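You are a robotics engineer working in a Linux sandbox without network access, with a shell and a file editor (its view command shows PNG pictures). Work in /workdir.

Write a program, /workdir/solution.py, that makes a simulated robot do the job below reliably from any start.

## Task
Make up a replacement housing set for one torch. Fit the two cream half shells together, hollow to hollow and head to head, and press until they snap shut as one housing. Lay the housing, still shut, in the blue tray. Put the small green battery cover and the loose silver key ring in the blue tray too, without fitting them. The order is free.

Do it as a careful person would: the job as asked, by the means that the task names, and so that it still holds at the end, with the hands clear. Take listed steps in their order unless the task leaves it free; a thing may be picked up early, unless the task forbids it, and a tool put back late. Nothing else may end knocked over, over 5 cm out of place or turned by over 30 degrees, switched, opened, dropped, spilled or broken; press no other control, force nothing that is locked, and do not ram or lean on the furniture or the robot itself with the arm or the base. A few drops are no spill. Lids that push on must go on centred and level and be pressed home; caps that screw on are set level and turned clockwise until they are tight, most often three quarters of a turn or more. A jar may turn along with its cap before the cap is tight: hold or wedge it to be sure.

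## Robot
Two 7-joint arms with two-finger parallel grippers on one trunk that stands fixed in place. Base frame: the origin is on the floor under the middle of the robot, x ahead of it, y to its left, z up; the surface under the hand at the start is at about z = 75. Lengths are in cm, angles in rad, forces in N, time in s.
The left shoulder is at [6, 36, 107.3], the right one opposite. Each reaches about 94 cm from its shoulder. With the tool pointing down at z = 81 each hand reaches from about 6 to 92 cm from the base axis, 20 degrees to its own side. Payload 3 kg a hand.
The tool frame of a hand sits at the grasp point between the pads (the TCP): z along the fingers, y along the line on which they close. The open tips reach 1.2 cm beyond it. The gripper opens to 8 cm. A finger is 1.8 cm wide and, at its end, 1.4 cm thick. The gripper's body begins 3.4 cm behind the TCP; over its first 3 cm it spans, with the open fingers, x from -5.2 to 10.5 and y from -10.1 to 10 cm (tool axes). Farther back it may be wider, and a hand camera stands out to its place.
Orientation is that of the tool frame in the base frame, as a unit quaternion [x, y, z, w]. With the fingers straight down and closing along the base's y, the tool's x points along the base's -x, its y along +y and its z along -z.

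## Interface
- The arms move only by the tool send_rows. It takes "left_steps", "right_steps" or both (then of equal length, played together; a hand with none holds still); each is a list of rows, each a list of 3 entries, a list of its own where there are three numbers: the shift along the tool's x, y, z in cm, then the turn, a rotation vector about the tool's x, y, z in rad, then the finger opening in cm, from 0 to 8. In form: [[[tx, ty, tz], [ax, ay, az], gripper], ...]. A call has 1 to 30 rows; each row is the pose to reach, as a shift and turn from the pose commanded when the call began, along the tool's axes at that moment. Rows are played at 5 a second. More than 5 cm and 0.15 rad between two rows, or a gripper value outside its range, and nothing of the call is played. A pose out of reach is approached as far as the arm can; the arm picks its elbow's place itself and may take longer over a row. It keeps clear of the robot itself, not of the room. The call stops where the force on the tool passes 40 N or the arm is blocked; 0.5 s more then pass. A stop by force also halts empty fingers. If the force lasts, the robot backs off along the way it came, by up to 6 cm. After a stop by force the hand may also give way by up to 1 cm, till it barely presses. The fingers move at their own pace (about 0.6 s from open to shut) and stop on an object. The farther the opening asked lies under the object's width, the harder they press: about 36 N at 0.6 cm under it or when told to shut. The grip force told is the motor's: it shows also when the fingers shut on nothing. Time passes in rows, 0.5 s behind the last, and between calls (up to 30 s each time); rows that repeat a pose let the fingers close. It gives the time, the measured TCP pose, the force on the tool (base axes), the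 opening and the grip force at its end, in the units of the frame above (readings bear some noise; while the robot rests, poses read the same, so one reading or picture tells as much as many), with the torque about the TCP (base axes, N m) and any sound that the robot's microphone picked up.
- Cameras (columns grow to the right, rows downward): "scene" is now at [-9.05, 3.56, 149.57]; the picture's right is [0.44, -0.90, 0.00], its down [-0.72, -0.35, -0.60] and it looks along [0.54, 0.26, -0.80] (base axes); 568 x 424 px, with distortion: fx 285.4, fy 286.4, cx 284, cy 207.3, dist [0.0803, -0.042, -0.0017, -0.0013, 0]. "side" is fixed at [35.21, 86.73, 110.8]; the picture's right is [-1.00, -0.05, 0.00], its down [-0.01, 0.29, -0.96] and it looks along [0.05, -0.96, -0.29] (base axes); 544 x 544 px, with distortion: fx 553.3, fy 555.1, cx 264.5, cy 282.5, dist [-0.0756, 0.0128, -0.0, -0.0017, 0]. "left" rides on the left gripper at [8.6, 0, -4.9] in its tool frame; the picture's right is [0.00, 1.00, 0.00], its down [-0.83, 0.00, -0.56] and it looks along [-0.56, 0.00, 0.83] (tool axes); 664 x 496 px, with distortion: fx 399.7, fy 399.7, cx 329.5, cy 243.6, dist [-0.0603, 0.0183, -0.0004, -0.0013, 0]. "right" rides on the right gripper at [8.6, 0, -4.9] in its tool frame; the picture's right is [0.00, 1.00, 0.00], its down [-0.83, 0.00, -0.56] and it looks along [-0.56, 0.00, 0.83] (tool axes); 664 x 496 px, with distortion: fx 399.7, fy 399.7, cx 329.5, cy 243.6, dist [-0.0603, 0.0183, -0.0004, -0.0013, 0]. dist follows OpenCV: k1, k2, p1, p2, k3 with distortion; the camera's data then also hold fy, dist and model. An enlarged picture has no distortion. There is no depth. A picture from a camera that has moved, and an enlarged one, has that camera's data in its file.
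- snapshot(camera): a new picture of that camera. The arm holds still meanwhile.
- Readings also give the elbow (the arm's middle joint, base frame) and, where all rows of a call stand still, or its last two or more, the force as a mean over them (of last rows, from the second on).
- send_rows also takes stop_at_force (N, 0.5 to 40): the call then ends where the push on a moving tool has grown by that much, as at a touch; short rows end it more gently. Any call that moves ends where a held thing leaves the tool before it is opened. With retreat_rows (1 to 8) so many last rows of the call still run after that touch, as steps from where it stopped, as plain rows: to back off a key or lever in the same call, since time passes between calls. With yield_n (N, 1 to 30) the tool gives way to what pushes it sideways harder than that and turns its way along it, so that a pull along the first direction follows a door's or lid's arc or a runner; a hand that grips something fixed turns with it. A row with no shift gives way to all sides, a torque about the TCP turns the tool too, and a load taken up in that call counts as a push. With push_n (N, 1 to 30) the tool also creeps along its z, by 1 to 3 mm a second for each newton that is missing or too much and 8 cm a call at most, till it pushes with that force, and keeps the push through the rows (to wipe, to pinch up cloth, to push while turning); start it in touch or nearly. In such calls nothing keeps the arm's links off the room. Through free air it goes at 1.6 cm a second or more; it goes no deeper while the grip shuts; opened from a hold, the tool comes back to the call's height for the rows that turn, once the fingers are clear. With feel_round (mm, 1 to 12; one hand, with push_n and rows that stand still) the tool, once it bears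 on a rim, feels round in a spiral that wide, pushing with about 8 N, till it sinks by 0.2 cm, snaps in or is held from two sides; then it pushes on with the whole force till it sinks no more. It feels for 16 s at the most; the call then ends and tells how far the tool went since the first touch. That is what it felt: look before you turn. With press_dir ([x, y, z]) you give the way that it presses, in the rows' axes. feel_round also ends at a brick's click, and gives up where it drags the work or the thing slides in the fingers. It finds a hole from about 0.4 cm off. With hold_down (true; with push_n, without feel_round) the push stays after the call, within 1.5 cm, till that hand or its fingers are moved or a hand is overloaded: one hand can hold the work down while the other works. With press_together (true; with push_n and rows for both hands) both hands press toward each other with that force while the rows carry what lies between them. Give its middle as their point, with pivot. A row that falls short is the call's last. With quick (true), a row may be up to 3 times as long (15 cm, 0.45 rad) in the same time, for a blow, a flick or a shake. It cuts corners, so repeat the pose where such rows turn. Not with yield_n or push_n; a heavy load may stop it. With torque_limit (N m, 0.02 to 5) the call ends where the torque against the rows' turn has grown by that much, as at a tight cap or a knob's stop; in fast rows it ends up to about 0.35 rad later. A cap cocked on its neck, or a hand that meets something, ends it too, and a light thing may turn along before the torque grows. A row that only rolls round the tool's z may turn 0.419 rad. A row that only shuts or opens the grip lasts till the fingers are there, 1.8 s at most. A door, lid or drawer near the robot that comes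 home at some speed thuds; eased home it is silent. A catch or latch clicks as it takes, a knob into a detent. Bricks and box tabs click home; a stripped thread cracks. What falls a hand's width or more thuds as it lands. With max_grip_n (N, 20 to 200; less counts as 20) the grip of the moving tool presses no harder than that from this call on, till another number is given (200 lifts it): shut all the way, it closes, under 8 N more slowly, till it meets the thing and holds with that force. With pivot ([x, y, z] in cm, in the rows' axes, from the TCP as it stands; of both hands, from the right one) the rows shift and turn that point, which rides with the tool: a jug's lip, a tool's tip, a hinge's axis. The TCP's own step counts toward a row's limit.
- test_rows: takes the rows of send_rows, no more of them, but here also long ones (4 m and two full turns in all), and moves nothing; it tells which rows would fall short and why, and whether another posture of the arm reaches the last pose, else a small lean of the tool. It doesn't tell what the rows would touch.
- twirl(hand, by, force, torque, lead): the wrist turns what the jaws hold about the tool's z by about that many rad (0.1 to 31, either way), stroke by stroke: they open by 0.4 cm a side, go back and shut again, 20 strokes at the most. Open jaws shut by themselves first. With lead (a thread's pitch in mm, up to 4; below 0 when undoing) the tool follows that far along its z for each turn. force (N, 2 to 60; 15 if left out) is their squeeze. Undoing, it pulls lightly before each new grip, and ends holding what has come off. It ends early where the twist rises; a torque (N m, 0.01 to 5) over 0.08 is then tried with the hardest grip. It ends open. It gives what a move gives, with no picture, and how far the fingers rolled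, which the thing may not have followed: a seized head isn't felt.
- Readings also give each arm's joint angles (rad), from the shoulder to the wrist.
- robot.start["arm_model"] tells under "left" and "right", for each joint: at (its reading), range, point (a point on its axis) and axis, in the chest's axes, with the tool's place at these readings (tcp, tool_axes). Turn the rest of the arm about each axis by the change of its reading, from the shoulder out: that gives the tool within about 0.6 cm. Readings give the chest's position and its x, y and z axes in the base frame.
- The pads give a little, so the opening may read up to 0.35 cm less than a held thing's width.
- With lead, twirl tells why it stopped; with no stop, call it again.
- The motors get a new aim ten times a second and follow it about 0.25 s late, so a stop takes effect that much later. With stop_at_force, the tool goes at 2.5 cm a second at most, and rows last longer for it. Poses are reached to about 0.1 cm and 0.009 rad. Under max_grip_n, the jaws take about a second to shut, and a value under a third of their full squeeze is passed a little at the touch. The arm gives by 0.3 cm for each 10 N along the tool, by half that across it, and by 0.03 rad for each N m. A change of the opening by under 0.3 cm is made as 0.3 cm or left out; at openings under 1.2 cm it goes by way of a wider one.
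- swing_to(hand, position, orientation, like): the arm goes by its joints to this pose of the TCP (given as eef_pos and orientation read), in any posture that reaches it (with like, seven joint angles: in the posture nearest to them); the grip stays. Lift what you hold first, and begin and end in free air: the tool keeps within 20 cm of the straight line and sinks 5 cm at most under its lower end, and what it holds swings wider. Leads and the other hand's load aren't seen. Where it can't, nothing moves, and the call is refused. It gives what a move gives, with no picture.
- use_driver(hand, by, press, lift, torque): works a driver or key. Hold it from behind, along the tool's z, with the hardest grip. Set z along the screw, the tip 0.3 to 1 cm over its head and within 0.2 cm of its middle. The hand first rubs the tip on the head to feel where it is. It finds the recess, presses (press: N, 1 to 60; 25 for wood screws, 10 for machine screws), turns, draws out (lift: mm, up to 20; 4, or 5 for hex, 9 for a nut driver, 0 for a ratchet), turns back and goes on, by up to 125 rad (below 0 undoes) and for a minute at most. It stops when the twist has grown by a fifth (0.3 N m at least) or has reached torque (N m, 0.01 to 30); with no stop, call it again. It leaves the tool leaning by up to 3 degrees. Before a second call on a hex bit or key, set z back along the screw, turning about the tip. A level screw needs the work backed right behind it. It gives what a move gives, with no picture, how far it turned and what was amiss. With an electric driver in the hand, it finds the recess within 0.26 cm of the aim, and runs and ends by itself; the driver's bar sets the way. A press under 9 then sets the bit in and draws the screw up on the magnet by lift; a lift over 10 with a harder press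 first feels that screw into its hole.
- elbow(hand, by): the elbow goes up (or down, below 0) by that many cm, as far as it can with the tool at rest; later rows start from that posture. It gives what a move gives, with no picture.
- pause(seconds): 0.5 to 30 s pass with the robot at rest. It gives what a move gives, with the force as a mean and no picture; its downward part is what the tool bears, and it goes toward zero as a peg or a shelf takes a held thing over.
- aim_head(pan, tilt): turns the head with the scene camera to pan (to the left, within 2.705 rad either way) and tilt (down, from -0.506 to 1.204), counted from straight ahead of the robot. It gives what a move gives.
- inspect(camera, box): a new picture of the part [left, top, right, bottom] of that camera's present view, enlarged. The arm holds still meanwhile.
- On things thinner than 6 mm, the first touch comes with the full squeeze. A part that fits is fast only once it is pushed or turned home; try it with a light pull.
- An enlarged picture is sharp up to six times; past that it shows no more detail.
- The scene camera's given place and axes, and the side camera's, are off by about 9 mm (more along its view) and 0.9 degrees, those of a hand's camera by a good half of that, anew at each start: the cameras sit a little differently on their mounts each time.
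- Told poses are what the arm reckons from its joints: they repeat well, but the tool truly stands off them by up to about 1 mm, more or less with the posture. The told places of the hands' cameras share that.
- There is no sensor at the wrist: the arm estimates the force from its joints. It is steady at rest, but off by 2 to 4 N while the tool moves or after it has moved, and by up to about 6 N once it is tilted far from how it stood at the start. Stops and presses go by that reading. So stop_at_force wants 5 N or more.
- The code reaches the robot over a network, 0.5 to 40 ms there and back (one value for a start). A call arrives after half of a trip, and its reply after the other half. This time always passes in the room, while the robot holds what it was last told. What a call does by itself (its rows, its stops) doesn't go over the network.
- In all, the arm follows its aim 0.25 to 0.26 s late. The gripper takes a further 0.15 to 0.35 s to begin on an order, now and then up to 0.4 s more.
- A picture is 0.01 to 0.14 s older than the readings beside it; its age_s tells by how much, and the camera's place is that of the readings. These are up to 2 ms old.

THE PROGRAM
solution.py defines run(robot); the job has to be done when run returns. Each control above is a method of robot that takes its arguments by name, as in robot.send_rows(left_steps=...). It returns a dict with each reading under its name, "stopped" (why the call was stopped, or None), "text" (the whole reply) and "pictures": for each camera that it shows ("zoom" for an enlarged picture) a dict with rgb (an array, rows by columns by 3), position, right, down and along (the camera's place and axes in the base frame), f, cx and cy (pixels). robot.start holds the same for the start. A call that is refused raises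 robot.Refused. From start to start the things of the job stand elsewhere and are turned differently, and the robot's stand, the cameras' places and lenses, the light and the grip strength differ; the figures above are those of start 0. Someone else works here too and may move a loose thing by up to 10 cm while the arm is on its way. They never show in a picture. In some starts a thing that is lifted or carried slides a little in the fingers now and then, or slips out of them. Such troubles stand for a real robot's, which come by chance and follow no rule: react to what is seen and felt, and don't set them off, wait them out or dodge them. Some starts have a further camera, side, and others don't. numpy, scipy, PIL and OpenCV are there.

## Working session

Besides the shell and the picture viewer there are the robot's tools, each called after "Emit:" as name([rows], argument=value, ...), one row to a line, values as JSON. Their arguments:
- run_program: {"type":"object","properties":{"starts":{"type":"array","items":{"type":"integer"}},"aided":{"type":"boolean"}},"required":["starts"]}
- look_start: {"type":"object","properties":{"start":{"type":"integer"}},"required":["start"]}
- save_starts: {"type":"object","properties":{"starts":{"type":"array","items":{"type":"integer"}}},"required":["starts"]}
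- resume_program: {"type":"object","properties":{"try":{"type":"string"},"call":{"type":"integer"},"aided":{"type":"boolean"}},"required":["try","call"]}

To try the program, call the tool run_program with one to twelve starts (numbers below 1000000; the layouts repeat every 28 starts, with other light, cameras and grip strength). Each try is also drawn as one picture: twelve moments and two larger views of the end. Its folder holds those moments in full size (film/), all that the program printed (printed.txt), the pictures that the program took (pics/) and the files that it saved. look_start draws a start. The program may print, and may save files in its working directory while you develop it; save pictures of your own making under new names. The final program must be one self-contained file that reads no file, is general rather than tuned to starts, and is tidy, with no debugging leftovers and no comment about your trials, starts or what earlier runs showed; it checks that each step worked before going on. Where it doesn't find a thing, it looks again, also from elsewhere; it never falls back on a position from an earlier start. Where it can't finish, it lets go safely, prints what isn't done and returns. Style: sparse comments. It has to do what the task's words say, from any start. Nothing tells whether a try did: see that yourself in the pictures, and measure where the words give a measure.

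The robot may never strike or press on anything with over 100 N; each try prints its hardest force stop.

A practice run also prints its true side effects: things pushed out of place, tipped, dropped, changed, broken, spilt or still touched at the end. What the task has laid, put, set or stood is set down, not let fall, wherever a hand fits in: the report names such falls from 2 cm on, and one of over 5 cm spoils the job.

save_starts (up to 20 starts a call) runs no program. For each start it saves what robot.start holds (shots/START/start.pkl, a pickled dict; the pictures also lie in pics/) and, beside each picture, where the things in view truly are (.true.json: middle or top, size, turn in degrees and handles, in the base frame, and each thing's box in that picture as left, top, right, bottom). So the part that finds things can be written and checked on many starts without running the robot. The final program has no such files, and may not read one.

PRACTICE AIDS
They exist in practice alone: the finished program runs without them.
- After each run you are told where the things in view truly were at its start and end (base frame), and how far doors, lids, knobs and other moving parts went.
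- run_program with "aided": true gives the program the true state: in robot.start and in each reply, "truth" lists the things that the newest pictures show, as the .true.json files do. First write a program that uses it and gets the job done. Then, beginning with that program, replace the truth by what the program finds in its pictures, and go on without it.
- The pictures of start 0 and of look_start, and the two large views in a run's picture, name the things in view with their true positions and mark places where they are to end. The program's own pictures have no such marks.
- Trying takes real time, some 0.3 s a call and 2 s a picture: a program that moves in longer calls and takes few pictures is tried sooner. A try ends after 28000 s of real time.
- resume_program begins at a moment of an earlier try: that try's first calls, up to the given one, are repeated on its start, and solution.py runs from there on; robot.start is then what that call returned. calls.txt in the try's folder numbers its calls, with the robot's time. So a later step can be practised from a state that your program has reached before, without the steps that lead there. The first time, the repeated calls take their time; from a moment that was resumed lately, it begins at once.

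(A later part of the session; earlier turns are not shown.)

```bash
cd /workdir; cat src/e_job.py
```

```text
class Trouble(Exception):
    pass


# Where the camera looks, from how far, and the hand's yaw and lean.
SURVEY = [((44, -25), 33, 0.0, 0.6), ((60, -26), 30, 1.3, 0.45), ((58, -5), 30, 0.5, 0.15),
          ((46, 19), 38, 0.15, 0.3), ((58, 20), 42, 0.15, 0.0), ((42, -2), 30, 2.4, 0.6)]
CLOSE_UPS = [((46, -16), 18, 3.1, 0.1), ((46, -14), 17, 1.0, 0.0)]
FURTHER = [((33, -30), 30, 2.6, 0.0), ((54, -42), 36, 2.6, 0.6), ((70, -16), 34, 2.9, 0.5), ((60, 2), 32, 3.2, 0.6),
           ((38, 22), 40, 2.6, 0.45), ((32, 6), 36, 1.6, 0.5), ((50, -14), 40, -0.8, 0.6)]
HALF_SIZE = {'upper': (3.3, 1.8), 'lower': (3.3, 1.8), 'housing': (3.3, 1.9), 'cover': (1.9, 0.7), 'ring': (2.0, 1.4)}
CHAIN = 2.8

# turn: of the closing line from the thing's y; at: point in the thing's x and y; tips: their height over the floor.
Grip = collections.namedtuple('Grip', 'turn at opening widths tips cost')
END_GRIP = Grip(np.pi / 2, (-0.03, -0.12), 7.4, (5.9, 6.5), 0.1, 0)
TOP_GRIP = Grip(0, (0, 0), 5.0, (1.2, 3.6), 1.4, 0)
SIDE_GRIPS = [Grip(0, (-0.7, 0.15), 4.8, (2.2, 3.6), 0.1, 0), Grip(0, (2.0, -0.15), 3.8, (1.2, 3), 0.1, 1)]
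GRIPS = {
    'housing': [Grip(np.pi / 2, (0, 0), 7.8, (5.9, 6.6), 0.7, 0), Grip(0, (-0.7, 0.15), 4.6, (2.2, 3.5), 0.4, 2),
                Grip(0, (2.0, -0.15), 3.6, (1.8, 3), 0.4, 3)],
    'cover': [Grip(0, (x, 0), 2.8, (0.8, 1.5), 0, 2 * abs(x)) for x in (0, -1, 1)]
    + [Grip(np.pi / 2, (0, 0), 4.8, (3, 3.9), 0, 3)],
    'ring': [Grip(a, (0, 0), 3.9, (2, 2.8), 0, 3 * abs(a)) for a in (0, -0.5, 0.5, -1, 1, 1.5)]}
# held: the thing's pose in the hand; hang: its depth under the TCP; origin: the hand's pose as it took it.
Load = collections.namedtuple('Load', 'name grip held hang origin')
CARRY_GRIP = 20


class Bench:
    """Knows where the things lie, and takes the right hand among them."""

    def __init__(self, robot):
        self.robot, self.arm = robot, Arm(robot, 'right')
        self.top = 75.0
        self.press = np.zeros((0, 3))
        self.places = {}
        self.leads = {}
        self.chained = []
        self.shut = False
        self.load = None

    def clearance(self, p, R):
        """Room between the hand and the bench press, seen from above."""
        if not len(self.press):
            return 99.0
        points = Pose(hand_down(heading(R[:, 1]) - np.pi / 2), p - 6 * R[:, 2]).local(self.press)
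        wrist = flat_distance(self.press, p - 16 * R[:, 2]) - 7
        return min(box_distance(points, (2.2, 10.3)).min(), box_distance(points, (8, 2), (2.7, 0)).min(), wrist.min())

    def comfort(self, pose):
        """The least of the margins, in cm, that a pose leaves the arm; up to 3."""
        p, R = pose.t, pose.R
        return min(self.clearance(p, R), 10 * (2.7 - abs(self.arm.twist(p, R))), 3 * self.arm.reach(p, R), 3)

    def merit(self, pose):
        twist = self.arm.twist(pose.t, pose.R)
        return self.comfort(pose) - 0.05 * (abs(twist - self.arm.twist(self.arm.p, self.arm.R)) + abs(twist))

    def outlines(self, but):
        return [pose.place(box_outline(HALF_SIZE[name], 0, 8)) for name, pose in self.places.items()
                if name not in (but, 'tray')]

    def finger_room(self, pose, opening, but):
        """Room between the open fingers and the tray's walls or the other things."""
        inside, *rim = (self.places['tray'].place(box_outline(s, 0, 24)) for s in (TRAY_INSIDE, TRAY_RIM, TRAY_OUTSIDE))
        low, high = np.vstack(self.outlines(but) + [inside]), np.vstack(rim)
        return min(box_distance(pose.local(low), (0.9, opening / 2 + 1.5)).min(),
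                   box_distance(pose.local(high), (1.2, opening / 2 + 2.5)).min())

    def off_rim(self, point):
        return abs(box_distance(self.places['tray'].local(point), TRAY_RIM))

    def in_tray(self, point):
        return box_distance(self.places['tray'].local(point), TRAY_INSIDE) < 0

    def floor(self, point):
        return self.top + TRAY_FLOOR * self.in_tray(point)

    def go(self, p, R=None, **options):
        if not self.arm.move(p, R, **options):
            raise Trouble(self.arm.stopped or 'a pose is out of reach')

    def rise(self, height, step=2.5):
        if self.arm.p[2] < height - 0.2:
            self.go(at_height(self.arm.p, height), step=step)

    def travel(self, p, R, **options):
        """Bows the way to keep off the press and, with a load, to pass over nothing."""
        below = self.outlines(self.load.name) if self.load else []

        def cost(bow):
            path = self.arm.path(p, R, 2.0, bow)
            hazards = [max(2.5 - self.clearance(q, Q), 0) + 3 * max(-self.arm.reach(q, Q), 0)
                       + 0.2 * sum(max(3.5 - flat_distance(points, q).min(), 0) for points in below) for q, Q in path]
            return 0.05 * abs(bow) + np.mean(hazards) * 10

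        far = flat_distance(p, self.arm.p) > 8
        self.go(p, R, bow=min((0, 3, -3, 6, -6, 10, -10), key=cost) if far else 0, **options)

    def untangle(self):
        """Brings the elbow back on top where it has swung out."""
        arm = self.arm
        if abs(arm.joints[2]) > 1.0 and not self.load:
            log('UNTANGLE', arm.joints)
            p, R = at_height((50, -24), self.top + 26), hand_down(1.0)
            arm.move(at_height(arm.p, max(arm.p[2], self.top + 14)))
            arm.move(p, R)
            arm.read(self.robot.swing_to(hand='right', position=p.tolist(), like=[0.27, 0, 0, 2.3, 0, 0.9, -0.73],
                                         orientation=Rot.from_matrix(R).as_quat().tolist()))

    def candidates(self, view, kind):
        if kind == 'tray':
            return find_trays(view, self.top)
        if kind == 'cover':
            return find_covers(view, self.top)
        if kind == 'shell':
            return [pose for pose in find_shells(view, self.top)
                    if not len(self.press) or flat_distance(self.press, pose.t).min() > 3]
        rings = find_rings(view, self.top, find_shells(view, self.top))
        if 'tray' in self.places:
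            rings = [Pose(pose.R, pose.t, 1) if self.in_tray(pose.t) else pose for pose in rings]
        self.chained += [pose.t for pose in rings if pose.score < 0]
        return [pose for pose in rings if all(flat_distance(pose.t, p) > 1.5 for p in self.chained)]

    def take_in(self, views):
        """Lists for each kind of thing the places where the views show one, best first."""
        for kind in ('tray', 'shell', 'cover', 'ring'):
            found = [pose for view in views for pose in self.candidates(view, kind)]
            barred, self.leads[kind] = list(self.chained) if kind == 'ring' else [], []
            for pose in sorted(found, key=lambda pose: -pose.score):
                if all(flat_distance(pose.t, p) > 2.0 for p in barred) and self.arm.reach(pose.t, hand_down(0)) > -5:
                    self.leads[kind].append(pose)
                    barred.append(pose.t)
            if kind != 'shell' and self.leads[kind] and (kind == 'tray' or kind not in self.places):
                self.places[kind] = self.leads[kind][0]

    def overlook(self, stations):
        views = []
        self.untangle()
        self.rise(self.top + 14)
        for spot, distance, yaw, lean in stations:
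            pose = self.arm.aim(at_height(spot, self.top), distance, yaw, lean)
            if self.clearance(pose.t, pose.R) > 1:
                self.arm.move(pose.t, pose.R, rest=3)
                views.append(self.arm.look())
        return views

    def survey(self):
        left = Arm(self.robot, 'left')
        left.move(left.p + [-12, 0, 0])
        left.move([24, 52, 108])
        views = self.overlook(SURVEY + CLOSE_UPS)
        self.arm.mount, self.top, count = calibrate(views, self.top)
        log('cal', self.arm.mount, round(self.top, 3), count, self.arm.cast)
        self.press = find_press(views, self.top)
        self.take_in(views)
        if 'tray' not in self.places:
            self.find_tray()
        log({k: [(p.t[:2].round(1).tolist(), round(float(p.score), 2)) for p in v] for k, v in self.leads.items()}, self.press.min(0), self.press.max(0))

    def find_tray(self):
        for stations in (SURVEY, FURTHER):
            self.take_in(self.overlook(stations))
            if self.leads['tray']:
                return
        raise Trouble('the tray is not to be found')

    def hover(self, target, yaws, distance=21):
        self.untangle()
        self.rise(self.top + 9)
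        poses = [self.arm.aim(at_height(target, self.top), distance, yaw, lean) for yaw in yaws for lean in (0.3, 0.1)]
        goal = max(poses, key=lambda pose: self.merit(pose) + abs(pose.R[2, 0]))
        if self.comfort(goal) > -3:
            self.travel(goal.t, goal.R, rest=3)
        return self.arm.look()

    def identify(self, kind, pose):
        if kind != 'shell':
            return kind, pose
        if self.shut:
            return 'housing', pose
        name, pose = fit_shell(self.arm.zoom(pose.t, 4.5), pose, self.floor(pose.t))
        log('fit', name, pose.t, eul(pose.R), round(pose.score, 2), spy(self, name or 'upper'))
        return name, pose

    def examine(self, kind, lead, wanted):
        """Looks at a place from close by, from either side if need be, and notes what lies there or near it."""
        yaws = heading(lead.R[:, 0]) + (np.pi / 2 if kind == 'shell' else 0) + np.array([0, np.pi])
        for last_look in (False, True):
            view = self.hover(lead.t, yaws)
            seen = set()
            for pose in sorted(self.candidates(view, kind), key=lambda pose: flat_distance(pose.t, lead.t))[:3]:
                name, pose = self.identify(kind, pose)
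                if name and name not in seen:
                    self.places[name] = pose
                    seen.add(name)
                if name == wanted:
                    break
            if wanted in seen:
                if last_look or flat_distance(self.places[wanted].t, lead.t) < 5:
                    return True
                lead = self.places[wanted]
            elif seen and wanted not in self.places:
                return False
            else:
                yaws = self.arm.yaw + np.array([2.2, np.pi, -2.2])
        return False

    def locate(self, name):
        kind = name if name in ('cover', 'ring') else 'shell'
        last = self.places.get(name)
        if last and self.examine(kind, last, name):
            return self.places[name]
        for stations in ([SURVEY, FURTHER] if last else [None, SURVEY, FURTHER]):
            if stations:
                self.take_in(self.overlook(stations))
            leads = self.leads[kind]
            if last:
                leads = sorted(leads, key=lambda pose: flat_distance(pose.t, last.t))
            taken = [pose.t for other, pose in self.places.items() if other not in (name, 'tray')]
            for lead in sorted(leads[:4], key=lambda pose: any(flat_distance(pose.t, p) < 1 for p in taken)):
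                if self.examine(kind, lead, name):
                    return self.places[name]
        raise Trouble(f'the {name} is not to be found')


class Job(Bench):
    def __init__(self, robot):
        super().__init__(robot)
        self.laid = set()
        self.tray_doubted = False

    def grip_pose(self, thing, grip, side):
        yaw = heading(thing.R[:, 0]) + grip.turn + side * np.pi
        spot = thing.place([*grip.at, 0])
        return Pose(hand_down(yaw), at_height(spot, self.floor(thing.t) + TIP))

    def choose_grip(self, name, thing, grips, bonus=lambda side: 0):
        """The best grip and its side; None where the fingers have no room."""
        options = []
        for grip, side in itertools.product(grips, (0, 1)):
            pose = self.grip_pose(thing, grip, side)
            room = self.finger_room(pose, grip.opening, name) if grip is not TOP_GRIP else 1
            if room > 0 and self.comfort(pose) > -3:
                options.append((min(room, 0.5) - grip.cost + 0.5 * self.merit(pose) + bonus(side), grip, side))
        return max(options, key=lambda option: option[0])[1:] if options else None

    def drag(self, name, thing):
        """Slides a thing out into the open under the shut finger tips."""
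        arm, tray = self.arm, self.places['tray']
        near = np.vstack(self.outlines(name) + [tray.place(box_outline(TRAY_RIM, 0, 24)), self.press])
        away = along(heading(np.sum((thing.t - near) / (flat_distance(thing.t, near)[:, None] + 0.5) ** 4, axis=0)))
        spot = at_height(thing.t + 0.8 * away, self.floor(thing.t) + TIP)
        goal = max((Pose(hand_down(yaw), spot) for yaw in np.arange(12) * np.pi / 6),
                   key=lambda pose: 5 * min(self.finger_room(pose, 0, name), 0.5) + self.merit(pose))
        log('drag', name, thing.t, away, self.finger_room(goal, 0, name), spy(self, name))
        arm.opening = 0
        self.travel(spot + 6 * UP, goal.R)
        arm.move(spot + 3 * UP, step=1.0, stop_at_force=8)
        if not arm.stopped:
            arm.shift(-3.3 * UP, step=0.15, stop_at_force=5)
        log(' on', arm.p - spot, arm.force)
        if arm.p[2] < spot[2] + 3:
            arm.shift(3.5 * away, step=0.3, push_n=5)
            self.places[name] = Pose(thing.R, thing.t + 3.5 * away)
        self.rise(self.top + 7)
        arm.jaws(8, 1)

    def refind(self, name, thing):
        """The last look before a grasp, with the fingers already above the thing."""
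        if name == 'upper':
            pose = fit_dome(self.arm.zoom(thing.t + 0.5 * UP, 3.6), thing)
            found = [pose] if pose.score > 0.7 else []
        elif name == 'housing':
            found = find_shells(self.arm.look(), self.top)
        elif name == 'cover':
            found = find_covers(self.arm.zoom(thing.t, 3.5), self.top, centre=thing.t, half=4)
        else:
            found = find_rings(self.arm.zoom(thing.t, 3.5), self.top, [], centre=thing.t, half=3.5)
        found = [pose for pose in found if flat_distance(pose.t, thing.t) < 1.5]
        if not found:
            raise Trouble(f'the {name} has moved')
        return thing if name == 'housing' else Pose(found[0].R if name == 'upper' else thing.R, found[0].t)

    def pick(self, name, thing, grip, side):
        arm = self.arm
        goal = self.grip_pose(thing, grip, side)
        arm.opening = grip.opening
        self.travel(goal.t + 7 * UP, goal.R)
        if self.off_rim(thing.t) > 5.5 and (name != 'upper' or grip is END_GRIP):
            self.go(goal.t + 3.2 * UP, goal.R, step=2.0, rest=3)
            thing = self.places[name] = self.refind(name, thing)
        log('pick', name, thing.t, eul(thing.R), grip.cost, side, spy(self, name))
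        goal = self.grip_pose(thing, grip, side)
        above = goal.t + max(grip.tips, 0.5) * UP
        self.go(above, goal.R, step=0.5, stop_at_force=8)
        arm.settle(above, goal.R, within=0.05)
        if grip.tips < 0.5:
            arm.shift(-1.0 * UP, step=0.07, stop_at_force=5)
            log(' touch', arm.p - goal.t, arm.force)
            if abs(arm.p[2] - goal.t[2]) > 0.25:
                raise Trouble(f'the fingers did not reach the bench beside the {name}')
            if grip.tips:
                arm.shift(grip.tips * UP, rest=1)
        arm.jaws(0, 7, max_grip_n=CARRY_GRIP)
        log(' grip', arm.p - goal.t, arm.force, arm.gap, self.robot.n)
        self.load = Load(name, grip, arm.pose.inverse() @ thing, arm.p[2] - self.floor(thing.t), arm.pose)
        self.check_load()
        arm.shift(1.5 * UP, step=0.3, rest=1)
        self.check_load()

    def check_load(self):
        low, high = self.load.grip.widths
        if not low < self.arm.gap < high or self.dropped():
            raise Trouble(f'the {self.load.name} is not held')

    def dropped(self):
        return self.arm.gap < 0.3 or 'left the tool' in (self.arm.stopped or '')

    def set_down(self):
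        """Lowers the load until it is borne, lets go, and gives the height at which it was borne."""
        arm, load = self.arm, self.load
        level = self.floor(arm.p) + load.hang
        arm.move(at_height(arm.p, level + 0.5), step=0.5, stop_at_force=8)
        if not arm.stopped:
            arm.shift(-2.4 * UP, step=0.1, stop_at_force=5)
        log(' down', round(arm.p[2] - level, 2), arm.force, arm.gap)
        self.check_load()
        height = arm.p[2] - level
        self.places[load.name] = arm.pose @ load.held
        arm.jaws(min(arm.gap + 0.7, 8), 5)
        self.load = None
        self.go(arm.p + 5 * UP, step=1.0)
        return height

    def put_back(self, why):
        origin = self.load.origin
        self.travel(at_height(origin.t, self.arm.p[2]), origin.R, step=3.0)
        self.set_down()
        raise Trouble(why)

    def let_go(self):
        """Frees the hand after a trouble, and lifts it clear."""
        arm = self.arm
        if self.load:
            self.places[self.load.name] = arm.pose @ self.load.held
            low = self.load.grip.widths[0]
            if not self.dropped() and (arm.gap > low or arm.p[2] < self.top + self.load.hang + 0.8):
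                with contextlib.suppress(Trouble):
                    self.set_down()
        self.load = None
        arm.jaws(min(arm.gap + 0.7, 8), 2)
        arm.move(at_height(arm.p, max(arm.p[2], self.top + 10)), step=2.0)
        arm.jaws(8, 3)

    def see_in_hand(self):
        arm = self.arm
        shell = arm.pose @ self.load.held
        view = arm.zoom(shell.t + 0.5 * UP, 3.3)
        view.clear[:] = 1
        fit = fit_pose(view, UPPER, shell, [0.1, 0.3, 0.2, 0.1, 0.05, 0.05], reaches=COARSE,
                       hidden=lambda points: abs(arm.pose.local(points)[:, 1]) > arm.gap / 2 - 0.1)
        log('  in hand', arm.gap, (shell.inverse() @ fit).t, eul(shell.R.T @ fit.R), round(fit.score, 2))
        if fit.score < 0.6 or angle_between(fit.R, shell.R) > 0.25:
            self.put_back('the upper half has shifted in the fingers')
        self.load = self.load._replace(held=arm.pose.inverse() @ fit)

    def mating_pose(self):
        lower = self.places['lower']
        roll = Rot.from_matrix(lower.R).as_euler('ZYX')[2] - CUP_RESTS[0][0]
        if abs(roll) > 0.15:
            lower = Pose(lower.R @ turn('x', -roll), lower.t + 1.15 * roll * lower.R[:, 1])
        return lower @ self.load.held.inverse()

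    def approach_lower(self):
        """Carries the upper half to just beyond the lower one, where the camera sees both."""
        arm, lower, goal = self.arm, self.places['lower'], self.mating_pose()
        spot = at_height(goal.t - 4.5 * goal.R[:, 0], self.top + TIP + 2.4)
        line = self.places['tray'].local(np.linspace(arm.p, spot, 30))
        spot[2] += 2.2 * (box_distance(line, TRAY_OUTSIDE).min() < 6.5)
        self.rise(spot[2], step=0.6)
        self.travel(spot, goal.R, step=2.5, rest=3)
        self.check_load()
        name, fit = fit_shell(arm.zoom(lower.t, 3.8), lower, self.top)
        log('lower', name, fit.t, eul(fit.R), round(fit.score, 2), spy(self, 'lower'))
        if name != 'lower' or fit.score < 0.7:
            self.put_back('the lower half has moved')
        self.places['lower'] = fit

    def press_home(self, goal):
        arm = self.arm
        self.go(at_height(goal.t, max(arm.p[2] - 1, goal.t[2] + 1.2)), goal.R, step=2.0)
        self.go(goal.t + 0.5 * UP, goal.R, step=0.4, stop_at_force=8)
        arm.settle(goal.t + 0.5 * UP, goal.R)
        arm.shift(-0.8 * UP, step=0.06, stop_at_force=5)
        say(self, 'touch', goal)
        self.check_load()
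        arm.heard = ''
        if not arm.stopped or abs(arm.p[2] - goal.t[2] - 0.1) > 0.25:
            return False
        for force in (10, 16, 20, 24, 27, 30):
            arm.stay(8, push_n=force, max_grip_n=CARRY_GRIP if force < 15 else 200)
            say(self, force, goal)
            if 'snap' in arm.heard or arm.stopped:
                break
        for _ in range(5):
            if 'snap' in arm.heard or arm.stopped:
                break
            arm.shift(-0.2 * UP, step=0.04, rest=2)
            say(self, 'more', goal)
        return 'snap' in arm.heard

    def open_spot(self, near):
        """Where a half can be turned over: free of things, there and toward the robot."""
        things = np.vstack(self.outlines('upper') + [self.press])

        def worth(spot):
            lane = spot + np.outer([-9, -4, 0, 5, 10], along(self.arm.bearing(spot)))
            room = min(min(flat_distance(things, q).min() for q in lane), self.off_rim(lane).min() - 7)
            return min(room, 6) - 0.02 * flat_distance(spot, near) - 20 * self.in_tray(spot)

        spots = [at_height(xy, self.top) for xy in itertools.product(np.arange(44, 57, 3), np.arange(-42, 6, 3))]
        spots = [spot for spot in spots if flat_distance(spot, SHOULDER['right']) > 47]
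        return max(spots, key=worth), worth(at_height(near, self.top)) > max(map(worth, spots)) - 1.5

    def move_aside(self, upper, spot):
        """Lays the upper half at an open spot, its head toward the robot."""
        propped = upper.t[2] - self.top > (1.6 if upper.R[2, 2] < 0 else 0.9)
        choice = self.choose_grip('upper', upper, [TOP_GRIP] if propped else SIDE_GRIPS)
        if not choice:
            return self.drag('upper', upper)
        self.pick('upper', upper, *choice)
        R = turn('z', self.arm.bearing(spot) + np.pi - heading(upper.R[:, 0])) @ self.arm.R
        self.rise(self.top + self.load.hang + (TRAY_HEIGHT + 0.6 if self.off_rim(self.arm.p) < 9 else 2.4), step=0.8)
        self.travel(at_height(spot - R @ self.load.held.t, self.arm.p[2]), R, step=2.5)
        self.set_down()

    def turn_over(self, upper):
        """Tips a half that lies hollow up over its head end, and eases it down onto its rim."""
        arm = self.arm
        yaw = heading(upper.R[:, 0])
        spot, R = at_height(upper.place([-1.5, 0, 0]), self.top + 1.65), hand_down(yaw, -0.47)
        arm.opening = SIDE_GRIPS[0].opening
        self.travel(spot + 8 * UP, R)
        self.go(spot + 2 * UP, R, step=1.5)
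        self.go(spot, R, step=0.4, stop_at_force=8)
        arm.jaws(0, 7, max_grip_n=CARRY_GRIP)
        log(' tipping', arm.gap, arm.p, spy(self, 'upper'))
        self.load = Load('upper', SIDE_GRIPS[0], arm.pose.inverse() @ upper, 1.65, arm.pose)
        self.check_load()
        head = self.load.held.place(UPPER[-3].reshape(-1, 3))
        for lean in (-0.1, 0.4, 0.9, 1.36):
            R = hand_down(yaw, lean)
            self.go(at_height(spot, self.top + 0.7 - (head @ R.T)[:, 2].min()), R, step=0.7)
        arm.shift(-1.2 * UP, step=0.1, stop_at_force=5)
        log(' tipped', arm.p, arm.force, arm.gap, spy(self, 'upper'))
        arm.jaws(arm.gap + 1.2, 5)
        self.load = None
        self.places['upper'] = Pose(turn('z', yaw + np.pi), spot + 2 * along(yaw))
        self.go(arm.p - 7 * R[:, 2], step=0.4)
        self.go(arm.p + 7 * UP, step=2.0)
        self.go(at_height(spot, self.top + 14), hand_down(yaw))

    def ready_halves(self):
        """Brings the upper half to lie dome up and free, and gives the side from which to take it."""
        for _ in range(6):
            upper = self.locate('upper')
            flat = upper.R[2, 2] > 0.995 and abs(upper.t[2] - self.floor(upper.t)) < 0.2
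            if flat and self.choose_grip('upper', upper, [END_GRIP]):
                lower = self.locate('lower')

                def suits_lower(side):
                    pose = self.grip_pose(lower, END_GRIP, side)
                    beyond = Pose(pose.R, pose.t - 4.5 * pose.R[:, 0])
                    return 0.5 * min(self.comfort(pose), self.comfort(beyond)) - 0.02 * flat_distance(beyond.t, upper.t)

                choice = self.choose_grip('upper', upper, [END_GRIP], suits_lower)
                if choice:
                    return choice[1]
            spot, there = self.open_spot(upper.t)
            facing = abs(wrap(heading(upper.R[:, 0]) - self.arm.bearing(upper.t) - np.pi)) < 0.35
            if upper.R[2, 2] < -0.85 and there and facing and flat_distance(upper.t, SHOULDER['right']) > 45:
                self.turn_over(upper)
            else:
                self.move_aside(upper, spot)
        raise Trouble('the upper half does not come to lie dome up')

    def close_housing(self):
        side = self.ready_halves()
        self.pick('upper', self.places['upper'], END_GRIP, side)
        for _ in range(2):
            self.approach_lower()
            self.see_in_hand()
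            goal = self.mating_pose()
            self.shut = self.press_home(goal)
            if self.shut:
                del self.places['upper']
                self.places['housing'] = self.places.pop('lower')
                self.load = self.load._replace(name='housing', hang=goal.t[2] - self.top, origin=goal)
            self.check_load()
            self.go(at_height(self.arm.p, goal.t[2] + 1.3), step=0.3, max_grip_n=CARRY_GRIP)
            self.check_load()
            if self.shut:
                return
        self.put_back('the halves did not snap shut')

    def spot_in_tray(self):
        """The hand's pose that leaves most room to the walls, the press and what lies in the tray."""
        tray, load = self.places['tray'], self.load
        outline = load.held.place(box_outline(HALF_SIZE[load.name], 0, 4))
        others = self.outlines(load.name)

        def worth(pose):
            thing = pose @ load.held
            room = min([self.finger_room(pose, load.grip.widths[1] + 0.5, load.name),
                        -box_distance(tray.local(pose.place(outline)), TRAY_INSIDE).max()]
                       + [box_distance(thing.local(points), HALF_SIZE[load.name]).min() for points in others])
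            aside = abs(tray.local(pose.t)[0]) if load.name == 'housing' else room
            return 4 * min(room, 1.0) + self.merit(pose) + 0.2 * aside

        spots = itertools.product(np.arange(-4, 4.1), np.arange(-6, 6.1), np.arange(4) * np.pi / 2)
        return max((Pose(hand_down(heading(tray.R[:, 0]) + yaw), tray.place([x, y, 0])) for x, y, yaw in spots), key=worth)

    def lay(self):
        arm, tray, name = self.arm, self.places['tray'], self.load.name
        goal = self.spot_in_tray()
        over = self.top + self.load.hang + TRAY_HEIGHT + 0.6
        self.rise(over, step=0.8)
        chain = CHAIN if name == 'ring' and not self.in_tray(arm.p) else 0
        self.travel(at_height(goal.t, over), goal.R, step=2.0 if chain else 3.0, rest=3,
                    hop=lambda q: chain * np.clip(1.75 - self.off_rim(q) / 2, 0, 1))
        self.check_load()
        log('tray', tray.t, tray.local(goal.t), round(self.clearance(goal.t, goal.R), 1), spy(self, 'tray'))
        if not self.tray_doubted and not tray_stands(arm.look(), tray, [self.places[other] for other in self.laid]):
            self.tray_doubted = True
            with contextlib.suppress(Trouble):
                self.put_back('')
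            self.let_go()
            self.find_tray()
            raise Trouble('the tray has moved')
        self.tray_doubted = False
        load = self.load
        if self.set_down() < -0.8 and load.grip is END_GRIP:
            self.shut = False
            self.places.update(upper=self.places.pop('housing'), lower=load.origin @ load.held)
            raise Trouble('the lower half stayed behind')
        self.laid.add(name)

    def deliver(self, name):
        if name == 'housing' and not self.shut:
            self.close_housing()
            return self.lay()
        for _ in range(3):
            thing = self.locate(name)
            choice = self.choose_grip(name, thing, GRIPS[name])
            if choice:
                self.pick(name, thing, *choice)
                return self.lay()
            self.drag(name, thing)
        raise Trouble(f'the fingers have no room beside the {name}')

    def check_tray(self):
        """Gives what was laid in the tray but cannot be seen there."""
        tray, unseen = self.places['tray'], set(self.laid)
        self.arm.opening = 8
        yaws = np.arange(8) * np.pi / 4
        for _ in range(3):
            view = self.hover(tray.t, yaws, 24)
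            for name in list(unseen):
                found = self.candidates(view, 'shell' if name == 'housing' else name)
                log('check', name, [(p.t.round(1), round(p.score, 2)) for p in found if self.in_tray(p.t)])
                if any(self.in_tray(pose.t) for pose in found):
                    unseen.remove(name)
            if not unseen:
                break
            yaws = yaws[abs(wrap(yaws - self.arm.yaw)) > 0.9]
        return unseen

    def work(self):
        self.survey()
        for _ in range(2):
            for name in ('housing', 'cover', 'ring'):
                for _ in range(5):
                    if name in self.laid:
                        break
                    try:
                        self.deliver(name)
                    except (Trouble, self.robot.Refused) as trouble:
                        print('Trying again:', trouble)
                        log('TROUBLE', trouble, self.robot.n, self.arm.p)
                        self.let_go()
            self.laid -= self.check_tray()
            if len(self.laid) == 3:
                return


def run(robot):
    job = Job(wrap_robot(robot))
    try:
        job.work()
    except (Trouble, robot.Refused) as trouble:
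        print('Stopped:', trouble)
        job.let_go()
    if not job.shut:
        print('Not done: the halves are not snapped together.')
    for name in {'housing', 'cover', 'ring'} - job.laid:
        print(f'Not done: the {name} is not seen in the tray.')
```

```bash
cd /workdir; cat src/c_arm.py; cat dev/hooks.py; cat src/a_model.py
```

```text
class Arm:
    def __init__(self, robot, name):
        self.robot, self.name = robot, name
        self.mount = np.zeros(6)
        self.cast = colour_cast(robot.start['pictures'][name]['rgb'])
        self.heard = ''
        self.read(robot.start)
        self.opening = min(self.gap, 8.0)

    def read(self, reply):
        self.p = np.array(reply[self.name + '_eef_pos'], float)
        self.R = Rot.from_quat(reply[self.name + '_orientation']).as_matrix()
        self.gap = reply[self.name + '_finger_gap']
        self.force = np.array(reply[self.name + '_force'], float)
        self.joints = reply[self.name + '_joint angles']
        self.stopped = reply['stopped']
        self.heard += ' '.join(line for line in reply['text'].splitlines() if line.startswith('heard'))

    @property
    def pose(self):
        return Pose(self.R, self.p)

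    @property
    def yaw(self):
        return heading(self.R[:, 1]) - np.pi / 2

    def send(self, steps, **options):
        rows = [[np.asarray(d, float).tolist(), np.asarray(w, float).tolist(), float(self.opening)] for d, w in steps]
        self.read(self.robot.send_rows(**{self.name + '_steps': rows}, **options))

    def bearing(self, p):
        return heading(p - SHOULDER[self.name])

    def twist(self, p, R):
        """How far from the middle of its range the wrist stands in this pose."""
        return wrap(heading(R[:, 1]) - np.pi / 2 - self.bearing(p) - 0.785)

    def reach(self, p, R):
        """How far, in cm, the arm is from being fully stretched or folded in this pose."""
        flange = p - 21 * R[:, 2] - SHOULDER[self.name]
        span = np.hypot(flange @ R[:, 2], np.linalg.norm(np.cross(flange, R[:, 2])) - 8.8)
        return min(71 - span, span - 21)

    def path(self, p, R, step, bow=0.0):
        """Poses on the way to a goal, bowed sideways, and turning the way that the wrist's range allows."""
        sweep = wrap(heading(R[:, 1]) - heading(self.R[:, 1]))
        if abs(sweep) > 0.3:
            now = self.twist(self.p, self.R)
            now += 2 * np.pi * round((-self.joints[6] - 0.785 - now) / (2 * np.pi))
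            sweep = self.twist(p, R) + self.bearing(p) - now - self.bearing(self.p)
        tilt = Rot.from_matrix(self.R.T @ turn('z', -sweep) @ R).as_rotvec()
        aside = bow * along(heading(p - self.p) + np.pi / 2)
        length = np.hypot(np.linalg.norm(p - self.p), np.pi * bow)
        n = int(max(length / step, (abs(sweep) + np.linalg.norm(tilt)) / 0.135)) + 1
        return [(self.p + (p - self.p) * s + aside * np.sin(np.pi * s),
                 turn('z', sweep * s) @ self.R @ Rot.from_rotvec(tilt * s).as_matrix())
                for s in np.arange(1, n + 1) / n]

    def at(self, p, R, within=0.4, angle=0.04):
        return np.linalg.norm(self.p - p) < within and angle_between(self.R, R) < angle

    def move(self, p, R=None, step=4.0, rest=0, bow=0.0, hop=lambda q: 0, **options):
        p, R = np.array(p, float), self.R if R is None else R
        path = [(q + hop(q) * UP, Q) for q, Q in self.path(p, R, step, bow)]
        for _ in range(3):
            while path:
                part = list(itertools.takewhile(lambda q: angle_between(self.R, q[1]) < 2.8, path[:30 - rest]))
                path = path[len(part):]
                steps = [(self.R.T @ (q - self.p), Rot.from_matrix(self.R.T @ Q).as_rotvec()) for q, Q in part]
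                self.send(steps + steps[-1:] * (0 if path else rest), **options)
                if self.stopped:
                    return False
                if not self.at(*part[-1], 0.8, 0.013):
                    break
            if self.at(p, R):
                return True
            path = self.path(p, R, step)
        return False

    def settle(self, p, R, within=0.03):
        for _ in range(4):
            if self.stopped or self.at(p, R, within, 0.008):
                break
            self.move(p, R, step=1.0, rest=1)

    def shift(self, d, step=1.0, rest=0, **options):
        n = min(int(np.linalg.norm(d) / step) + 1, 30 - rest)
        steps = [(self.R.T @ d * k / n, np.zeros(3)) for k in range(1, n + 1)]
        self.send(steps + steps[-1:] * rest, **options)

    def stay(self, rows, **options):
        self.send([(np.zeros(3), np.zeros(3))] * rows, **options)

    def jaws(self, opening, rows=4, **options):
        self.opening = opening
        self.stay(rows, **options)

    def aim(self, target, distance, yaw, lean):
        R = hand_down(yaw, lean)
        return Pose(R, target - R @ (distance * CAM_ALONG + CAM_AT))

    def view(self, pic):
        view = View(pic, self.mount, self.cast)
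        view.hide_hand(self.pose, self.gap, self.opening == 0)
        return view

    def look(self):
        return self.view(self.robot.snapshot(camera=self.name)['pictures'][self.name])

    def zoom(self, target, half):
        lens = self.robot.start['pictures'][self.name]
        q = self.R.T @ (target - self.p) - CAM_AT
        depth = max(q @ CAM_ALONG, 1.0)
        middle = np.array([q[1], q @ np.cross(CAM_ALONG, [0, 1, 0])]) * lens['f'] / depth + [lens['cx'], lens['cy']]
        size = np.array(lens['rgb'].shape[1::-1])
        span = np.minimum(half * lens['f'] / depth * size / size[1], size / 2)
        middle = np.clip(middle, span, size - span)
        box = np.r_[middle - span, middle + span].astype(int).tolist()
        return self.view(self.robot.inspect(camera=self.name, box=box)['pictures']['zoom'])

import pickle, time
np.set_printoptions(suppress=True, precision=3, linewidth=200)
def truth(r, name):
    for t in r.get('truth', []):
        if t['name'] == name and 'centre' in t: return t
class Spy:
    def __init__(s, robot): s.r = robot; s.start = robot.start; s.Refused = robot.Refused; s.truth = {}; s.n = -1; s.note(robot.start)
    def note(s, r):
        s.n += 1
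        if 'right_eef_pos' in r:
            with open('trace.txt', 'a') as f: print(s.n, r['time'], np.array(r['right_eef_pos']).round(1), np.array(r['right_joint angles']).round(2), r['right_finger_gap'], np.array(r['right_force']), *[l[:110] for l in r['text'].splitlines() if not l.startswith(('left','right_','chest','head ','time','right joints'))], file=f)
        for t in r.get('truth', []):
            if 'centre' in t: s.truth[t['name']] = t
        return r
    def __getattr__(s, n):
        return lambda **k: s.note(getattr(s.r, n)(**k))
def eul(R): return Rot.from_matrix(R).as_euler('ZYX', degrees=True).round(1)
NAMES = {'upper': 'mating upper half', 'lower': 'lower shell', 'housing': 'lower shell', 'cover': 'battery cover', 'ring': 'key ring', 'tray': 'blue parts tray'}
def wrap_robot(r): return Spy(r)
def log(*a):
    with open('log.txt', 'a') as f: print(*a, file=f)
def spy(job, n):
    t = job.robot.truth.get(NAMES[n]); return t and (t['centre'], t['yaw'], t['tilt'])
def say(job, tag, goal):
    a = job.arm
    log('  ', tag, (a.p - goal.t).round(2), a.force, a.gap, a.heard, (a.stopped or '')[30:70])
"""Snap two torch half shells together; lay housing, battery cover and key ring in the blue tray."""
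import collections
import contextlib
import itertools

import cv2
import numpy as np
from scipy.interpolate import CubicSpline
from scipy.optimize import least_squares
from scipy.spatial import cKDTree
from scipy.spatial.transform import Rotation as Rot

UP = np.array([0.0, 0.0, 1.0])
CAM_AT = np.array([8.6, 0.0, -4.9])
CAM_ALONG = np.array([-0.5625, 0.0, 0.8268])
OVERHEAD = 0.597  # lean of the tool that points its camera straight down
TIP = 1.23
CREAM, BRIGHT, BLUE = (-0.45, 1.4, -0.5), (-0.2, 0.3, 0.4), (-1.0, 0.0, 1.0)  # weights of red, green and blue
BENCH_HUE = np.array([0.99, 1.0, 1.095])
FINE = (0.4, 0.3, 0.2, 0.1, 0.06, 0.05)
COARSE = (0.7,) + FINE
SHOULDER = {'right': np.array([6.0, -36.0, 107.3]), 'left': np.array([6.0, 36.0, 107.3])}

# Outside of a half shell (x to the head, y to the handle, parting plane z = 0):
# radii in 0.1 mm, ring by ring from the tail, each ring from the handle side over the back.
TAIL_ANGLES = np.radians([2, 15, 30, 45, 60, 75, 90])
STATIONS = [-1.7, -1.3, -0.9, -0.5, -0.15, 0.15, 0.4, 0.6, 0.8, 1.0, 1.25, 1.5, 1.8, 2.2, 2.6, 2.95, 3.13]
RADII = np.array([
    [151, 151, 151, 151, 151, 151, 151, 151, 151, 151, 151, 151, 151],
    [153, 153, 152, 150, 149, 147, 146, 145, 146, 146, 147, 147, 146],
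    [160, 158, 154, 149, 142, 137, 135, 135, 137, 140, 143, 144, 145],
    [164, 162, 154, 144, 133, 126, 123, 123, 127, 132, 138, 142, 142],
    [168, 165, 154, 139, 126, 118, 114, 115, 120, 127, 135, 140, 140],
    [171, 168, 155, 134, 123, 114, 111, 112, 117, 125, 135, 139, 138],
    [179, 175, 159, 135, 122, 113, 111, 113, 120, 128, 139, 137, 131],
    [184, 180, 163, 137, 122, 113, 111, 115, 124, 132, 144, 136, 126],
    [185, 181, 164, 137, 122, 113, 111, 116, 125, 133, 144, 136, 125],
    [183, 179, 163, 137, 121, 112, 110, 114, 123, 131, 143, 137, 127],
    [178, 173, 158, 134, 120, 111, 108, 111, 118, 127, 138, 137, 131],
    [170, 165, 150, 130, 117, 108, 105, 106, 112, 119, 131, 134, 132],
    [162, 154, 141, 124, 111, 105, 102, 103, 105, 112, 121, 126, 127],
    [148, 142, 130, 115, 106, 103, 101, 102, 102, 104, 110, 114, 115],
    [131, 126, 116, 108, 104, 103, 102, 102, 101, 101, 102, 103, 104],
    [115, 113, 110, 108, 107, 107, 106, 105, 104, 104, 103, 103, 103],
    [115, 116, 114, 114, 113, 113, 112, 111, 110, 109, 109, 109, 109],
    [122, 123, 122, 121, 120, 120, 119, 118, 118, 117, 117, 116, 117],
    [129, 129, 128, 127, 127, 125, 124, 125, 124, 123, 123, 123, 123],
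    [131, 131, 130, 130, 129, 128, 128, 127, 127, 126, 126, 125, 125],
    [133, 133, 132, 131, 131, 130, 129, 129, 128, 127, 127, 127, 126],
    [134, 135, 133, 133, 132, 131, 131, 131, 130, 130, 129, 129, 128],
    [134, 133, 133, 133, 132, 131, 130, 129, 128, 127, 127, 127, 126]]) / 100
HATCH = (-2.0, -0.15, 0.43)  # battery opening: from x, to x, height


def shell_surface():
    rings, spokes = RADII.shape
    u = np.linspace(0, rings - 1, 4 * rings - 3)
    a = np.linspace(0, np.pi, 4 * spokes - 3)
    r = CubicSpline(np.arange(rings), RADII)(u)
    r = CubicSpline(np.linspace(0, np.pi, spokes), r, axis=1)(a)
    polar = np.interp(u, np.arange(len(TAIL_ANGLES)), TAIL_ANGLES)[:, None]
    x = np.interp(u, len(TAIL_ANGLES) - 1 + np.arange(len(STATIONS)), STATIONS)[:, None]
    out = np.stack(np.broadcast_arrays(-np.cos(polar), np.sin(polar) * np.cos(a), np.sin(polar) * np.sin(a)), -1)
    mesh = np.stack(np.broadcast_arrays(x, -0.15 + 0 * a, 0.0), -1) + out * r[..., None]
    for ring in mesh:
        if HATCH[0] < ring[-1, 0] < HATCH[1]:
            k = np.flatnonzero((ring[:, 1] < -0.5) & (ring[:, 2] < HATCH[2]))[0]
            ring[k:] = ring[k] + (ring[k - 1] - ring[k]) * (HATCH[2] - ring[k, 2]) / (ring[k - 1, 2] - ring[k, 2])
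    lip = mesh[-1:] - 0.17 * out[-1:]
    return np.concatenate([mesh, lip, lip])


def away_from_notches(points):
    x, y, z = points[..., 0], points[..., 1], abs(points[..., 2])
    hatch = (np.minimum(abs(x - HATCH[0]), abs(x - HATCH[1])) < 0.15) & (y < -0.5) & (z < 0.5)
    eyelet = (abs(x + 3.2) < 0.3) & (abs(y + 0.1) < 0.28) & (z < 0.22)
    button = (x > 0.1) & (x < 1.0) & (y > 0.4) & (z < 0.35)
    screw = (x > -2.8) & (x < -2.45) & (y < -0.5) & (z < 0.15)
    return ~(hatch | eyelet | button | screw)


UPPER = shell_surface()
LOWER = UPPER * [1, 1, -1]
HOUSING = np.concatenate([UPPER, LOWER[:, ::-1], UPPER[:, :1]], axis=1)

TRAY_OUTSIDE, TRAY_RIM, TRAY_INSIDE = np.array([(7.8, 9.8), (7.25, 9.25), (6.6, 8.6)])
TRAY_HEIGHT, TRAY_FLOOR = 4.0, 0.3
RING_RADIUS = 1.17
CUP_PITCH, CUP_RESTS = -0.044, [(-0.056, 1.2), (-0.384, 1.2)]  # a half lying hollow up: its rolls and heights at rest


def box_outline(half, z=0.0, count=12):
    s = np.linspace(-1, 1, count + 1)[:-1] + 1 / count
    one = np.ones(count)
    xy = np.vstack([np.c_[one, s], np.c_[-s, one], np.c_[-one, -s], np.c_[s, -one]]) * half
    return np.c_[xy, np.full(len(xy), z)]


TRAY = np.array([box_outline(TRAY_OUTSIDE - 0.3, 0.0, 30), box_outline(TRAY_OUTSIDE, TRAY_HEIGHT, 30)])
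SHELL_OUTLINE = np.r_[UPPER[::-1, 0], UPPER[:, -1]]
HANDLE_HOLE = np.array([(-0.85 + np.cos(a), 0.8 + 0.3 * np.sin(a), 0) for a in np.arange(0, 6.2, 0.4)])
```

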